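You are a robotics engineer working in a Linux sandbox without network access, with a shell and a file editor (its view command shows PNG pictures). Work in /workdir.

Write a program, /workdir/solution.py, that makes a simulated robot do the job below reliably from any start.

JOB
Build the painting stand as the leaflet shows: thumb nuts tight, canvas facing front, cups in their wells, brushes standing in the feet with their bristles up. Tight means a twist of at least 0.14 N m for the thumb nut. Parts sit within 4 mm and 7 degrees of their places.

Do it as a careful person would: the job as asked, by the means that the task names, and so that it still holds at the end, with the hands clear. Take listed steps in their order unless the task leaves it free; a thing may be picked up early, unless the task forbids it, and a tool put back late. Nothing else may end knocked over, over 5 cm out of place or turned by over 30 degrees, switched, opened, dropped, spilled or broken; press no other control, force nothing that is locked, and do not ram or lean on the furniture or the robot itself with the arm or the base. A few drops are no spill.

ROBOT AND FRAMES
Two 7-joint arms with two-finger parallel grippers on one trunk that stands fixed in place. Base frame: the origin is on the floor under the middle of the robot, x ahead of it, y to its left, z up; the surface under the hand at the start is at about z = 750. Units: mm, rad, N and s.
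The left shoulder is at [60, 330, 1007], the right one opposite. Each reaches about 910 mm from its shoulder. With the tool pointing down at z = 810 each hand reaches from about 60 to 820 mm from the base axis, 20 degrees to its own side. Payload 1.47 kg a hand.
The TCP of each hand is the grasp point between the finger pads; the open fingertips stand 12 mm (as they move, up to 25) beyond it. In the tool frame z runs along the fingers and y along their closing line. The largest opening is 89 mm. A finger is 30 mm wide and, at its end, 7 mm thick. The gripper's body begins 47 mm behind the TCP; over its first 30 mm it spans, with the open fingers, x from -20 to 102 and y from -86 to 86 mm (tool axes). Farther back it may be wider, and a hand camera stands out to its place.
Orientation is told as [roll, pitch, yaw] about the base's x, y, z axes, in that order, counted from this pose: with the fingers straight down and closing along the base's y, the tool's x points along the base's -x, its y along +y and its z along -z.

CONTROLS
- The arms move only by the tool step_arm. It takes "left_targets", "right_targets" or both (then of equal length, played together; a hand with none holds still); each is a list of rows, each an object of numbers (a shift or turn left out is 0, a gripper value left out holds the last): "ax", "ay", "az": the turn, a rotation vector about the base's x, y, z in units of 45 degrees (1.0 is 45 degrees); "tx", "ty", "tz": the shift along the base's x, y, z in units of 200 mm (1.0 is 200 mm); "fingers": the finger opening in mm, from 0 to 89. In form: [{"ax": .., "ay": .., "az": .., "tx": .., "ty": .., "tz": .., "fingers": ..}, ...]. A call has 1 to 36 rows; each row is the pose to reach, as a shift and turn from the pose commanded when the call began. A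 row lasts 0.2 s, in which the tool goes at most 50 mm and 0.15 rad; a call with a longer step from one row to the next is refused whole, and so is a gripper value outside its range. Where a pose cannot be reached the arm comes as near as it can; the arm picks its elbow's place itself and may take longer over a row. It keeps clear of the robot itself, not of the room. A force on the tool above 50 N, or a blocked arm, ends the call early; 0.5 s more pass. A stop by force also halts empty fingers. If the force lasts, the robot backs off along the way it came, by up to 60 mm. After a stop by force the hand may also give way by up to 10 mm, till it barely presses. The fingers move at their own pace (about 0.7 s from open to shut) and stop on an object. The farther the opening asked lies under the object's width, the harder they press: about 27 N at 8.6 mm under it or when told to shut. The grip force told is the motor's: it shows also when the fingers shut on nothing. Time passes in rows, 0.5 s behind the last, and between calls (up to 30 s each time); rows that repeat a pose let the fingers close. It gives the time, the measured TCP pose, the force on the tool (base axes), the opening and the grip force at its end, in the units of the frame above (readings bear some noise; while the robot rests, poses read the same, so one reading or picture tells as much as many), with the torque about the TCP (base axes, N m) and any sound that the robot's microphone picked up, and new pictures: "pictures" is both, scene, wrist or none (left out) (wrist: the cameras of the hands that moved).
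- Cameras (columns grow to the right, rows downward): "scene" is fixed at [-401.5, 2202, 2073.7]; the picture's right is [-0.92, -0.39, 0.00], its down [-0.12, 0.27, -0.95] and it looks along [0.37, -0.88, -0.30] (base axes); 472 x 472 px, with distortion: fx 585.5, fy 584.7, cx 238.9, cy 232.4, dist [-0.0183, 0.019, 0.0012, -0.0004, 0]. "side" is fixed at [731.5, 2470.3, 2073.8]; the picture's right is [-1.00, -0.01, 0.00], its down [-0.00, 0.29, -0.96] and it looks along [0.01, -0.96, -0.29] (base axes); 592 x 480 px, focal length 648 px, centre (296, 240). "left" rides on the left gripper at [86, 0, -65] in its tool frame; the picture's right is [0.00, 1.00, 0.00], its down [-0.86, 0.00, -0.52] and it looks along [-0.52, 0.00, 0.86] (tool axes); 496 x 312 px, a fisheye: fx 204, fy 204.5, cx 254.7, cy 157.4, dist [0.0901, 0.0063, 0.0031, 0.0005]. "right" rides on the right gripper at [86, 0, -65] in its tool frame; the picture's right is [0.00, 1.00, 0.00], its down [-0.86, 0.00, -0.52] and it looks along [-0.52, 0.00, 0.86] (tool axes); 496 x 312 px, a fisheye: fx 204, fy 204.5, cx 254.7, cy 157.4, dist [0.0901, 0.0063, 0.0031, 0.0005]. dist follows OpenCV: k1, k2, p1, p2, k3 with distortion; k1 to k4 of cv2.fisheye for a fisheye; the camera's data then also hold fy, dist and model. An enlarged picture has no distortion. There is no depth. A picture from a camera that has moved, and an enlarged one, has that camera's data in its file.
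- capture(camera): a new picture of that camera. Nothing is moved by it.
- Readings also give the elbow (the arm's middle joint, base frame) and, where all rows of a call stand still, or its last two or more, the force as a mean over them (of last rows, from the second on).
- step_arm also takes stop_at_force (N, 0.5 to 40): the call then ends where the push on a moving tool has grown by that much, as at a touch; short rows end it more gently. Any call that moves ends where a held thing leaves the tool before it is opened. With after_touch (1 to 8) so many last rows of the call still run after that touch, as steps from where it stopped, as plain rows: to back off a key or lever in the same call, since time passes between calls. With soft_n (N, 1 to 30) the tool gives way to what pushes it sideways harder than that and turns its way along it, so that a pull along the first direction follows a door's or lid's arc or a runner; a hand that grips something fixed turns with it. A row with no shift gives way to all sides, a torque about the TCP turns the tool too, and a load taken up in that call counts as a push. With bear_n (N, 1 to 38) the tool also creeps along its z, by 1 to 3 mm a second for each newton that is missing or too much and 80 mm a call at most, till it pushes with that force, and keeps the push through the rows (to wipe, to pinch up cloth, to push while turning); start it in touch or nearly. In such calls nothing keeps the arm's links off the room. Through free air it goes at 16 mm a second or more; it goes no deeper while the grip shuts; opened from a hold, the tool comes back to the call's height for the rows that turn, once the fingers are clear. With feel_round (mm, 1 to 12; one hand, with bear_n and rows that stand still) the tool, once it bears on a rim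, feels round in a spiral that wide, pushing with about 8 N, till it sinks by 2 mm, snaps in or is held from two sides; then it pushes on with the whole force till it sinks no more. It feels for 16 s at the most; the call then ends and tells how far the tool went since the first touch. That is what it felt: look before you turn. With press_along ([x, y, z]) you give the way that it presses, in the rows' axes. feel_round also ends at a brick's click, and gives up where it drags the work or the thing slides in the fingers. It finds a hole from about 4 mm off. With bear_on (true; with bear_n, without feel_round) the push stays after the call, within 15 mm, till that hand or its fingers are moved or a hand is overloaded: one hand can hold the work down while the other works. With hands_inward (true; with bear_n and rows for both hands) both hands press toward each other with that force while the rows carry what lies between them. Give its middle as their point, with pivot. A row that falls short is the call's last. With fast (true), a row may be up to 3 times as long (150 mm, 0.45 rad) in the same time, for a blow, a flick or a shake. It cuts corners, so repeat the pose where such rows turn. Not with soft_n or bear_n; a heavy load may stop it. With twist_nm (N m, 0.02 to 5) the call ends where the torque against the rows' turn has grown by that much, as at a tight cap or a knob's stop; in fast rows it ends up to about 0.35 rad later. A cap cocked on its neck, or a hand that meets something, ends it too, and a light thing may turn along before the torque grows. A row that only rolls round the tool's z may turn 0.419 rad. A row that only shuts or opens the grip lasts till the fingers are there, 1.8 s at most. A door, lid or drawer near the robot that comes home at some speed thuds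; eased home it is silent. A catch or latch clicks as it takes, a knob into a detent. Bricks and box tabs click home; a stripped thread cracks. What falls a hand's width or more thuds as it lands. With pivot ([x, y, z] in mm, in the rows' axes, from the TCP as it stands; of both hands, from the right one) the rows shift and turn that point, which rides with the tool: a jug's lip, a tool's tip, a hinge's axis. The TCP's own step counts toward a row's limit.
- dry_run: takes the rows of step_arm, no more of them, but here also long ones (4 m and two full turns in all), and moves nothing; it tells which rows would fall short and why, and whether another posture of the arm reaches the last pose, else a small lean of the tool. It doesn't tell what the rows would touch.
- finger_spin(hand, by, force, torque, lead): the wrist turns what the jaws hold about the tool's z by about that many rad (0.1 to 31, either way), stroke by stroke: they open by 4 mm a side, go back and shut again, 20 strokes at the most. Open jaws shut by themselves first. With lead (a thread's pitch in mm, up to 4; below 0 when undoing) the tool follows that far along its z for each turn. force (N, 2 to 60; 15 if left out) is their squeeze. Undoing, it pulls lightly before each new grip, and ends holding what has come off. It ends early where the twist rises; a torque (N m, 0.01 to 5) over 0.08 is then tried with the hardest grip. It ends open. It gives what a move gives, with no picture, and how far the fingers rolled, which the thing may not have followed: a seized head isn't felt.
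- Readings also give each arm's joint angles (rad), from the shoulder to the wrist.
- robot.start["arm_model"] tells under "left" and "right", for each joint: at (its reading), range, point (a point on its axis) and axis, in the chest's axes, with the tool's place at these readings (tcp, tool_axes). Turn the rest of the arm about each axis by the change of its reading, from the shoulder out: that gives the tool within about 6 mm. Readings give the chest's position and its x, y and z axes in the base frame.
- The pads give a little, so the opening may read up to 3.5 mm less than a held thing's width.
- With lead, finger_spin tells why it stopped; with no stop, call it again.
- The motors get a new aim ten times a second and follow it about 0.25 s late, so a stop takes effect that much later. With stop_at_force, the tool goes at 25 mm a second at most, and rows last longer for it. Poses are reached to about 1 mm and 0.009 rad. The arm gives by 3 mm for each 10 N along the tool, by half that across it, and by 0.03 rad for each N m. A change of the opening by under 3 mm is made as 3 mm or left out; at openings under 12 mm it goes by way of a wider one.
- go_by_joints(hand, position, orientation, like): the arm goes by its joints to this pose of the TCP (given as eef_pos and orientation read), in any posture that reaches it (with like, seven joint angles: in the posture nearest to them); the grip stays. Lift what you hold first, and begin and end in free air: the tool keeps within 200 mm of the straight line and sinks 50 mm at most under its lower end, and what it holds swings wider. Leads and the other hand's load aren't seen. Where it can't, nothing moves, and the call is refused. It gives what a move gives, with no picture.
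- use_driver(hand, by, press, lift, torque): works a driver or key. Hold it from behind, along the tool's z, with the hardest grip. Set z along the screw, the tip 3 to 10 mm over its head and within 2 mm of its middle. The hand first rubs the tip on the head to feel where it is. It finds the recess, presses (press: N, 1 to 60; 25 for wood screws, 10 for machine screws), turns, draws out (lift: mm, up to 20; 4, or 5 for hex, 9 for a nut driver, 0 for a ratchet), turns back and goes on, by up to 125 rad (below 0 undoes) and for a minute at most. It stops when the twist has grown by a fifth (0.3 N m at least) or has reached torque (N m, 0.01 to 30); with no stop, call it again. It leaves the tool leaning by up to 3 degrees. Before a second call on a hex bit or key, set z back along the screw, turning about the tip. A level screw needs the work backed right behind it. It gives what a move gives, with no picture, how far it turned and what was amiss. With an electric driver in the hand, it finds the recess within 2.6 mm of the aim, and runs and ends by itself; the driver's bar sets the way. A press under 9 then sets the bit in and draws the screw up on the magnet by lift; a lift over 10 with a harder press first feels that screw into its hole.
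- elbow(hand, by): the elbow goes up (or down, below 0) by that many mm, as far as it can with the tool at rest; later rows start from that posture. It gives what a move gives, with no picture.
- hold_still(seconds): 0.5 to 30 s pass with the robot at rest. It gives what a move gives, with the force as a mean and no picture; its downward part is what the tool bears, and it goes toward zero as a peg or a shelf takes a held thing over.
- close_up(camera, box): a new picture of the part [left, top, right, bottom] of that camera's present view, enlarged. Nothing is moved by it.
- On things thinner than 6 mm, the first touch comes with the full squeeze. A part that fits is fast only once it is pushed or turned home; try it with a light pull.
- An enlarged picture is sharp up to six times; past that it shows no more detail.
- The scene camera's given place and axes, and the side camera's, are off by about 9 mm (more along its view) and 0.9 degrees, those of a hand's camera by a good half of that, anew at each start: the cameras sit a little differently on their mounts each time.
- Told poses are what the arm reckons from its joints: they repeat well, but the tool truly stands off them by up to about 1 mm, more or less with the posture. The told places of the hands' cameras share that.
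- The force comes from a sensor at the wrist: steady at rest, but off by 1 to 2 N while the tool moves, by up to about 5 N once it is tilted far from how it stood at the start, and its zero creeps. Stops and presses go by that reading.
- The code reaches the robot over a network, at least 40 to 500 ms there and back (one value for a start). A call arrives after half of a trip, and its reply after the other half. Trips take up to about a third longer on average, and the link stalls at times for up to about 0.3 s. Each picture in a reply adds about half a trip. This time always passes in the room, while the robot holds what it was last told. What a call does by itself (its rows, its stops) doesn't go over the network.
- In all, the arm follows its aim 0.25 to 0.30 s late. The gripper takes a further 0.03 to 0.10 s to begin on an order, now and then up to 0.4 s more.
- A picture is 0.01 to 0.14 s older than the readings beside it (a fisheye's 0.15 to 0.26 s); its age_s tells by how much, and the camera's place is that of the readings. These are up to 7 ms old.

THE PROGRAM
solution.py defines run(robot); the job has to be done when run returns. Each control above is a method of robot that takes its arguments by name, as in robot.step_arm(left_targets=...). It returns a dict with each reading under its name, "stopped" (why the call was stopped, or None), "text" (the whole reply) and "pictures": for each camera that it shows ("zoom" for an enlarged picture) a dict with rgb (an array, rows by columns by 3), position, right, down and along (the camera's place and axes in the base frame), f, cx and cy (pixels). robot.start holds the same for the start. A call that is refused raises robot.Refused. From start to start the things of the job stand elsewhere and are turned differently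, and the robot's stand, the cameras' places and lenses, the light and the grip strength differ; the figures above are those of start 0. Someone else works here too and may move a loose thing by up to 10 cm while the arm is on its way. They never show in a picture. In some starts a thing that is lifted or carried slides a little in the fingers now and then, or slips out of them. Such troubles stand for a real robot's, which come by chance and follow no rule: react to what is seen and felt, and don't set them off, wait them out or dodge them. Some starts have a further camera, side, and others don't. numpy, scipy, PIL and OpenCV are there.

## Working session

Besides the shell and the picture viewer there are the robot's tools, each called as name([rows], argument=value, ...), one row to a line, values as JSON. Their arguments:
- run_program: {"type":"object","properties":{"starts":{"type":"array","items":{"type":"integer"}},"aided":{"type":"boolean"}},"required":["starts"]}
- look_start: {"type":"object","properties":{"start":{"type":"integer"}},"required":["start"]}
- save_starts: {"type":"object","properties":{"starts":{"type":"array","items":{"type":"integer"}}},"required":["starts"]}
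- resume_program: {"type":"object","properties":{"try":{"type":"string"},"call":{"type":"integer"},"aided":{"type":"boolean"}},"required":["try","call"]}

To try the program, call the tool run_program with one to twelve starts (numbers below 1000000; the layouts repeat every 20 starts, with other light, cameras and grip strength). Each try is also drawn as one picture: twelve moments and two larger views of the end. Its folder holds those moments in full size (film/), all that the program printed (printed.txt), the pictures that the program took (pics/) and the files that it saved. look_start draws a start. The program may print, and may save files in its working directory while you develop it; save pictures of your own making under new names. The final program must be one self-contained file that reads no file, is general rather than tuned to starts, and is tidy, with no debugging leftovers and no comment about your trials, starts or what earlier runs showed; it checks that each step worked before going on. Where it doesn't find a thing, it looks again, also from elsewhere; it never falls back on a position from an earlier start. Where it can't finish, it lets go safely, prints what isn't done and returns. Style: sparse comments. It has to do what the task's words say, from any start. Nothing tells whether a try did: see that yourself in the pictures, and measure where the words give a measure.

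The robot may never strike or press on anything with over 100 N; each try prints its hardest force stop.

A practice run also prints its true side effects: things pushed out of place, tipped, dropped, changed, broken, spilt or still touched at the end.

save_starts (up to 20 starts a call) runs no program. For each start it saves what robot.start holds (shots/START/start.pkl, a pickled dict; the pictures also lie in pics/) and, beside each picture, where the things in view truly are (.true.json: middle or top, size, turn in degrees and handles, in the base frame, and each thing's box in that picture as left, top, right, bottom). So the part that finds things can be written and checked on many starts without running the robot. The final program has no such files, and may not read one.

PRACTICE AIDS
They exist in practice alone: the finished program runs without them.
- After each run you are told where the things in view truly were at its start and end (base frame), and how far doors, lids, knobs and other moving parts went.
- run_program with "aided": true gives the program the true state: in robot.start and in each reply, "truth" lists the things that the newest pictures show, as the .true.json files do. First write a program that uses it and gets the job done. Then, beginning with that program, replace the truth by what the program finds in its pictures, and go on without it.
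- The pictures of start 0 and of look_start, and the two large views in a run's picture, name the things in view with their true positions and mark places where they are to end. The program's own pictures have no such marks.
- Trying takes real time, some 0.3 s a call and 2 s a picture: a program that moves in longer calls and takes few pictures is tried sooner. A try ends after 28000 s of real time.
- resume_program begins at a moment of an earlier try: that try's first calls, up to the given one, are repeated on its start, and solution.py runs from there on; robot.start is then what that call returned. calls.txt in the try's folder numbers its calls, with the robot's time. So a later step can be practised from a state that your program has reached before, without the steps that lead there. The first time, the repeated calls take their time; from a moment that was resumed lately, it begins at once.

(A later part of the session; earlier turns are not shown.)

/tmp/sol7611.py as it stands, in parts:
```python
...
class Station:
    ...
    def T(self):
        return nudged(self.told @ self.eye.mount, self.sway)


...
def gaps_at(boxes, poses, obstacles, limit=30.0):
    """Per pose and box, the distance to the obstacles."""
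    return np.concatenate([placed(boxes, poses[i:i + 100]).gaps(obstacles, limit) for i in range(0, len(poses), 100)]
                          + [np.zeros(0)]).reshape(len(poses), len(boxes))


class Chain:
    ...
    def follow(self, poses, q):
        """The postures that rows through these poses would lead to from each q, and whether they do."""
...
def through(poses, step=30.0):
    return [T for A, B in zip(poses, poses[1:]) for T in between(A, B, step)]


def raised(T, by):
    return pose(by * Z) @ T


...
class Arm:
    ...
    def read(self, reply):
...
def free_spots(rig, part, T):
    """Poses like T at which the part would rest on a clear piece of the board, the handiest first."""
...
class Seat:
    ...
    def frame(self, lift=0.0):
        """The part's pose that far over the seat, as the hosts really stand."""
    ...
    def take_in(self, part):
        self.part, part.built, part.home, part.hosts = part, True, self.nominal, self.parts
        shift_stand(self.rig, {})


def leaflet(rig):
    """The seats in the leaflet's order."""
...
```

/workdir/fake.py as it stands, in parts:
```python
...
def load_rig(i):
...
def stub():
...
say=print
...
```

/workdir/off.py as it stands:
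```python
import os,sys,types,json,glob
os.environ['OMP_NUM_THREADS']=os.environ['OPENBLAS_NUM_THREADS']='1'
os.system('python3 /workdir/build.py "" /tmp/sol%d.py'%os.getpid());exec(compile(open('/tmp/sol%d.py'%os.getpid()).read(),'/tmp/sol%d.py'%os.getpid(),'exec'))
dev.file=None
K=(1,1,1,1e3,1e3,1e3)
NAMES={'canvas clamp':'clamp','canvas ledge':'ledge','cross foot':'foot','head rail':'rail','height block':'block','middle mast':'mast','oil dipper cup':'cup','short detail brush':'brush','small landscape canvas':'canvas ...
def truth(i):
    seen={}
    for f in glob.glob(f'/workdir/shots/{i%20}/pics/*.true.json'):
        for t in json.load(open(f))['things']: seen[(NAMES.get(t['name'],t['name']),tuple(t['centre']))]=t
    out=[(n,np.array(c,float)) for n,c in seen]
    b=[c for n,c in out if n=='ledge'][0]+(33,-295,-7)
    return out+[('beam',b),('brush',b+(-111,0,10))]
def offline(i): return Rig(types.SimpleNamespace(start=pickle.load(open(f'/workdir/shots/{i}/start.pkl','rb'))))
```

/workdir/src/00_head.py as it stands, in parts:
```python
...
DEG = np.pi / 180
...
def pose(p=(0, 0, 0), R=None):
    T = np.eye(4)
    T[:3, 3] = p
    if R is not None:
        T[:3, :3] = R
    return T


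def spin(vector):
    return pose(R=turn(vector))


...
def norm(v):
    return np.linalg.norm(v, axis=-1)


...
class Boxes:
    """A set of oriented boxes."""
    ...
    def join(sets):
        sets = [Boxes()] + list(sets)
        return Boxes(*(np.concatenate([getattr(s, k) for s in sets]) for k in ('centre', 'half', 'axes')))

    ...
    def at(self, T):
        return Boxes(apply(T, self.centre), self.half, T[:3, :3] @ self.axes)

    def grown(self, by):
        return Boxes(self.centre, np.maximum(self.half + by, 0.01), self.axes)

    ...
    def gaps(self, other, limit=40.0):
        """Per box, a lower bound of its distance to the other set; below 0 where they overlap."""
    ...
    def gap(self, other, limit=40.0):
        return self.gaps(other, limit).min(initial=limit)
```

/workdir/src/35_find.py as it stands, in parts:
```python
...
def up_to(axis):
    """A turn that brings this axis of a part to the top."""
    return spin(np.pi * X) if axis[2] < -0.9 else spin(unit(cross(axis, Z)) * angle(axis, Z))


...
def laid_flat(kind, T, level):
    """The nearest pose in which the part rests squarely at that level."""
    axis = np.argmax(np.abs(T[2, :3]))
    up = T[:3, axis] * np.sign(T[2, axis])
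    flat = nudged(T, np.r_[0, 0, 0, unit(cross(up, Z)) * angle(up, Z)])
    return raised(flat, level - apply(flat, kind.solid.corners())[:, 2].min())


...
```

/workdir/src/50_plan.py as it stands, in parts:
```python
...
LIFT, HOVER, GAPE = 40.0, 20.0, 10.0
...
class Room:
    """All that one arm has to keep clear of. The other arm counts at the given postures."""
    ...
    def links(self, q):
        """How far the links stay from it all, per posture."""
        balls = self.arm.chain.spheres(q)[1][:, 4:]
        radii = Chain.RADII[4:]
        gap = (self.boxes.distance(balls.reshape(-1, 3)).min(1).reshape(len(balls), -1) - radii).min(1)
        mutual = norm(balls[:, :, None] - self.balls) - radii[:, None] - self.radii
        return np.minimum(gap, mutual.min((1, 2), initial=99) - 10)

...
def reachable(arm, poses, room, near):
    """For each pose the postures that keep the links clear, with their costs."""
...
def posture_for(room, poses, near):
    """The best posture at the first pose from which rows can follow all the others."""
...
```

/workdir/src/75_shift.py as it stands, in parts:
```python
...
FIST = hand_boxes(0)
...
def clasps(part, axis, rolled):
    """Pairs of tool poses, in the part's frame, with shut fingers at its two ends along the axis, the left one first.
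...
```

```bash
cd /workdir; pkill -f t_drop; cat > t_p.py <<'EOF'
exec(open('fake.py').read().split("if __name__")[0])
rig=load_rig(3);stub()
for seat in leaflet(rig):
    part=[p for p in rig.parts if p.kind is seat.kind and not p.built][0]
    if seat.kind.name=='canvas': break
    part.T=seat.frame();seat.take_in(part)
kind=part.kind
rooms=[Room(arm,[part],[]) for arm in rig.arms];things=rooms[0].things
for xy in ((-39,-245),(-36,-302),(-60,280)):
  for up in (X,-X):
    start=part.T=laid_flat(part.kind,pose(rig.middle+(*xy,0))@up_to(up),rig.middle[2])
    for axis,roll in ((Y,90),(Y,-90)):
        rolled=laid_flat(kind,start@spin(roll*DEG*axis),rig.middle[2]);out=[]
        goals=list(itertools.islice(free_spots(rig,part,rolled),12))
        for grasps in clasps(part,axis,rolled):
            hands=Boxes.join(FIST.grown((6,0,0)).at(g) for g in grasps);gp=hands.at(start).gaps(things)
            ok=[posture_for(room,[raised(start@g,LIFT),start@g],room.arm.q) is not None for room,g in zip(rooms,grasps)] if gp.min()>1 else ''
            out.append('%d:%.0f'%(gp.argmin(),gp.min())+''.join('yn'[not o] for o in ok)+'/%d'%sum(hands.at(g).gap(things)>3 for g in goals))
        say(xy,up[0],roll,'up%.0f'%rolled[2,2],len(goals),' '.join(out))
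say([(g[:2,3]-rig.middle[:2]).round().tolist() for g in goals])
EOF
python3 t_p.py
```

```text
(-39, -245) 1.0 90 up1 11 20:0/4 19:0/5 20:0/5 20:1yy/4 19:1yy/5 20:1yy/5 0:3yy/3 0:3yy/5 1:3yy/3 0:6yy/3 0:6yy/5 1:6yy/3 21:-16/5 21:-16/6 21:-16/6 21:-12/5 21:-12/6 21:-12/6
(-39, -245) 1.0 -90 up-1 11 11:-10/8 11:-10/8 8:-3/8 11:-6/8 11:-6/8 8:-3/8 11:-18/8 11:-18/8 8:-3/8 11:-18/8 11:-18/8 8:-3/8 21:-20/8 21:-20/8 21:-20/8 21:-18/8 21:-18/8 21:-18/8
(-39, -245) -1.0 90 up-1 11 20:0/4 19:0/5 20:0/5 20:1yy/4 19:1yy/5 20:1yy/5 0:3yy/3 0:3yy/5 1:3yy/3 0:6yy/3 0:6yy/5 1:6yy/3 21:-16/5 21:-16/6 21:-16/6 21:-12/5 21:-12/6 21:-12/6
(-39, -245) -1.0 -90 up1 11 11:-10/8 11:-10/8 8:-3/8 11:-6/8 11:-6/8 8:-3/8 11:-18/8 11:-18/8 8:-3/8 11:-18/8 11:-18/8 8:-3/8 21:-20/8 21:-20/8 21:-20/8 21:-18/8 21:-18/8 21:-18/8
(-36, -302) 1.0 90 up1 11 0:1yn/4 0:1yy/5 1:1yn/5 0:4yn/4 0:4yy/5 1:4yn/5 0:3yy/3 0:3yy/5 1:3yy/3 0:6yy/3 0:6yy/5 1:6yy/3 8:-5/5 8:-5/6 8:-5/6 6:-5/5 6:-5/6 7:-5/6
(-36, -302) 1.0 -90 up-1 11 19:-14/8 20:-14/8 19:-14/8 19:-12/8 20:-12/8 19:-12/8 11:-6/8 11:-6/8 0:3ny/8 11:-2/8 11:-2/8 0:6ny/8 19:-23/8 20:-23/8 19:-23/8 19:-20/8 20:-20/8 19:-20/8
(-36, -302) -1.0 90 up-1 11 0:1yn/4 0:1yy/5 1:1yn/5 0:4yn/4 0:4yy/5 1:4yn/5 0:3yy/3 0:3yy/5 1:3yy/3 0:6yy/3 0:6yy/5 1:6yy/3 8:-5/5 8:-5/6 8:-5/6 6:-5/5 6:-5/6 7:-5/6
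(-36, -302) -1.0 -90 up1 11 19:-14/8 20:-14/8 19:-14/8 19:-12/8 20:-12/8 19:-12/8 11:-6/8 11:-6/8 0:3ny/8 11:-2/8 11:-2/8 0:6ny/8 19:-23/8 20:-23/8 19:-23/8 19:-20/8 20:-20/8 19:-20/8
(-60, 280) 1.0 90 up1 11 0:1yy/4 0:1yy/5 1:1yy/5 0:4yy/4 0:4yy/5 1:4yy/5 0:3yn/3 0:3yy/5 1:3yn/3 0:6yn/3 0:6yy/5 1:6yn/3 6:-5/5 6:-5/6 7:-5/6 6:-3/5 6:-3/6 7:-3/6
(-60, 280) 1.0 -90 up-1 11 24:-24/8 1:1yn/8 24:-24/8 24:-21/8 23:2yn/8 24:-21/8 24:-6/8 1:3yn/8 24:-6/8 24:-2/8 1:6yn/8 24:-2/8 21:-17/8 21:-17/8 21:-17/8 21:-17/8 21:-17/8 21:-17/8
(-60, 280) -1.0 90 up-1 11 0:1yy/4 0:1yy/5 1:1yy/5 0:4yy/4 0:4yy/5 1:4yy/5 0:3yn/3 0:3yy/5 1:3yn/3 0:6yn/3 0:6yy/5 1:6yn/3 6:-5/5 6:-5/6 7:-5/6 6:-3/5 6:-3/6 7:-3/6
(-60, 280) -1.0 -90 up1 11 24:-24/8 1:1yn/8 24:-24/8 24:-21/8 23:2yn/8 24:-21/8 24:-6/8 1:3yn/8 24:-6/8 24:-2/8 1:6yn/8 24:-2/8 21:-17/8 21:-17/8 21:-17/8 21:-17/8 21:-17/8 21:-17/8
[[-40.0, -260.0], [-60.0, 260.0], [-60.0, 0.0], [-40.0, -320.0], [-60.0, -200.0], [60.0, 0.0], [0.0, -220.0], [-100.0, 220.0], [-40.0, 320.0], [-100.0, 300.0], [-20.0, 220.0]]
```

```bash
cd /workdir; cat > t_p.py <<'EOF'
exec(open('fake.py').read().split("if __name__")[0])
rig=load_rig(3);stub()
for seat in leaflet(rig):
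    part=[p for p in rig.parts if p.kind is seat.kind and not p.built][0]
    if seat.kind.name=='canvas': break
    part.T=seat.frame();seat.take_in(part)
kind=part.kind
rooms=[Room(arm,[part],[]) for arm in rig.arms];things=rooms[0].things
for xy in ((-39,-245),(-60,280)):
    start=part.T=laid_flat(part.kind,pose(rig.middle+(*xy,0))@up_to(X),rig.middle[2])
    axis=Y;rolled=laid_flat(kind,start@spin(90*DEG*axis),rig.middle[2])
    goals=sorted(itertools.islice(free_spots(rig,part,rolled),12),key=lambda T: norm(T[:3, 3] - start[:3, 3]))
    for n in (4,7,9,10):
        grasps=list(clasps(part,axis,rolled))[n]
        hands=Boxes.join(FIST.grown((6,0,0)).at(g) for g in grasps)
        for goal in [g for g in goals if hands.at(g).gap(things)>3][:3]:
            path=through([start, raised(start, 70), raised(goal, 70), raised(goal, 0.5)])
            routes = [[T @ grasp for T in (raised(start, LIFT), start, *path, raised(path[-1], 2 * LIFT))] for grasp in grasps]
            out=[]
            for room,poses in zip(rooms,routes):
                q,c=reachable(room.arm,poses[0][None],room,room.arm.q);q=q[np.isfinite(c)]
                if not len(q): out.append('none');continue
                p,good=room.arm.chain.follow(through(poses),q);L=room.links(p.reshape(-1,7)).reshape(len(q),-1).min(1)
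                out.append((len(q),int(good.sum()),int((L>8).sum()),reachable(room.arm,poses[-2][None],room,room.arm.q)[1].min().round(1)))
            say(xy,n,(goal[:2,3]-rig.middle[:2]).round(),len(path),gaps_at(hands + kind.solid, np.array(path[1:-1]), things, 5).min().round(1),out,(start@grasps[0])[:3,2],(goal@grasps[0])[:3,2])
EOF
python3 t_p.py
```

```text
(-39, -245) 4 [ -40. -320.] 19 5.0 [(10, 0, 0, np.float64(inf)), (12, 5, 12, np.float64(0.2))] [ 0.71  0.   -0.71] [-0.71  0.   -0.71]
(-39, -245) 4 [60.  0.] 19 -33.3 [(10, 0, 10, np.float64(inf)), (12, 0, 12, np.float64(inf))] [ 0.71  0.   -0.71] [-0.71  0.   -0.71]
(-39, -245) 4 [-60. 260.] 23 -24.6 [(10, 0, 10, np.float64(0.2)), (12, 0, 0, np.float64(inf))] [ 0.71  0.   -0.71] [-0.71  0.   -0.71]
(-39, -245) 7 [ -40. -260.] 19 -21.4 [(7, 0, 0, np.float64(inf)), (16, 12, 16, np.float64(0.9))] [ 0.47  0.   -0.88] [-0.88  0.   -0.47]
(-39, -245) 7 [ -40. -320.] 19 3.1 [(7, 0, 0, np.float64(inf)), (16, 12, 16, np.float64(0.9))] [ 0.47  0.   -0.88] [-0.88  0.   -0.47]
(-39, -245) 7 [-60. 260.] 23 -36.9 [(7, 4, 7, np.float64(0.4)), (16, 0, 0, np.float64(inf))] [ 0.47  0.   -0.88] [-0.88  0.   -0.47]
(-39, -245) 9 [ -40. -260.] 19 -21.4 [(8, 0, 0, np.float64(inf)), (12, 2, 12, np.float64(1.1))] [ 0.47  0.   -0.88] [-0.88  0.   -0.47]
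(-39, -245) 9 [ -40. -320.] 19 2.7 [(8, 0, 0, np.float64(inf)), (12, 2, 12, np.float64(1.0))] [ 0.47  0.   -0.88] [-0.88  0.   -0.47]
(-39, -245) 9 [-40. 320.] 25 -37.1 [(8, 5, 8, np.float64(2.3)), (12, 0, 0, np.float64(inf))] [ 0.47  0.   -0.88] [-0.88  0.   -0.47]
(-39, -245) 10 [ -40. -260.] 19 -21.4 [(8, 0, 0, np.float64(inf)), (15, 11, 15, np.float64(1.1))] [ 0.47  0.   -0.88] [-0.88  0.   -0.47]
(-39, -245) 10 [ -40. -320.] 19 2.7 [(8, 0, 0, np.float64(inf)), (15, 11, 15, np.float64(1.0))] [ 0.47  0.   -0.88] [-0.88  0.   -0.47]
(-39, -245) 10 [-60. 260.] 23 -36.9 [(8, 5, 8, np.float64(0.5)), (15, 0, 0, np.float64(inf))] [ 0.47  0.   -0.88] [-0.88  0.   -0.47]
(-60, 280) 4 [-60. 260.] 19 5.0 [(10, 5, 10, np.float64(0.2)), (7, 0, 0, np.float64(inf))] [ 0.71  0.   -0.71] [-0.71  0.   -0.71]
(-60, 280) 4 [-40. 320.] 19 5.0 [(10, 5, 10, np.float64(0.2)), (7, 0, 0, np.float64(inf))] [ 0.71  0.   -0.71] [-0.71  0.   -0.71]
(-60, 280) 4 [-100.  300.] 19 5.0 [(10, 5, 10, np.float64(0.1)), (7, 0, 0, np.float64(inf))] [ 0.71  0.   -0.71] [-0.71  0.   -0.71]
(-60, 280) 7 [-60. 260.] 19 5.0 [(14, 12, 14, np.float64(0.4)), (9, 0, 0, np.float64(inf))] [ 0.47  0.   -0.88] [-0.88  0.   -0.47]
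(-60, 280) 7 [-40. 320.] 19 5.0 [(14, 12, 14, np.float64(1.7)), (9, 0, 0, np.float64(inf))] [ 0.47  0.   -0.88] [-0.88  0.   -0.47]
(-60, 280) 7 [-100.  300.] 19 5.0 [(14, 12, 14, np.float64(0.3)), (9, 0, 0, np.float64(inf))] [ 0.47  0.   -0.88] [-0.88  0.   -0.47]
(-60, 280) 9 [-40. 320.] 19 5.0 [(14, 12, 14, np.float64(2.3)), 'none'] [ 0.47  0.   -0.88] [-0.88  0.   -0.47]
(-60, 280) 9 [ -40. -260.] 25 -34.4 [(14, 0, 2, np.float64(inf)), 'none'] [ 0.47  0.   -0.88] [-0.88  0.   -0.47]
(-60, 280) 9 [ -40. -320.] 27 -31.1 [(14, 0, 2, np.float64(inf)), 'none'] [ 0.47  0.   -0.88] [-0.88  0.   -0.47]
(-60, 280) 10 [-60. 260.] 19 5.0 [(14, 12, 14, np.float64(0.5)), (9, 0, 0, np.float64(inf))] [ 0.47  0.   -0.88] [-0.88  0.   -0.47]
(-60, 280) 10 [-40. 320.] 19 5.0 [(14, 12, 14, np.float64(2.3)), (9, 0, 0, np.float64(inf))] [ 0.47  0.   -0.88] [-0.88  0.   -0.47]
(-60, 280) 10 [-100.  300.] 19 5.0 [(14, 12, 14, np.float64(0.3)), (9, 0, 0, np.float64(inf))] [ 0.47  0.   -0.88] [-0.88  0.   -0.47]
```

```bash
cd /workdir && ls && wc -l src/*.py
```

```text
build.py
d0000_after.jpg
dev.py
dims.py
e0.py
e1.py
e2.py
e3.py
e4.py
e5.py
explib.py
fake.py
mont.py
off.py
pics
rect.py
rigs
runs
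shots
sm.py
solution.py
src
src_015
src_016
src_017
src_018
start0
sub.py
t_all.sh
t_beam.py
t_cup.py
t_drop.py
t_fat.py
t_grp.py
t_nut.py
t_p.py
t_plan.py
t_rec.py
t_rim.py
t_see.py
t_watch.py
t_way.py
tl.py
tx.py
v
vv.py
   154 src/00_head.py
   120 src/10_shape.py
   131 src/15_kinds.py
    25 src/20_paint.py
   214 src/30_fit.py
   267 src/35_find.py
   145 src/40_kin.py
   125 src/45_arm.py
   371 src/50_plan.py
   271 src/60_look.py
   257 src/70_act.py
   266 src/75_shift.py
   327 src/80_job.py
  2673 total
```

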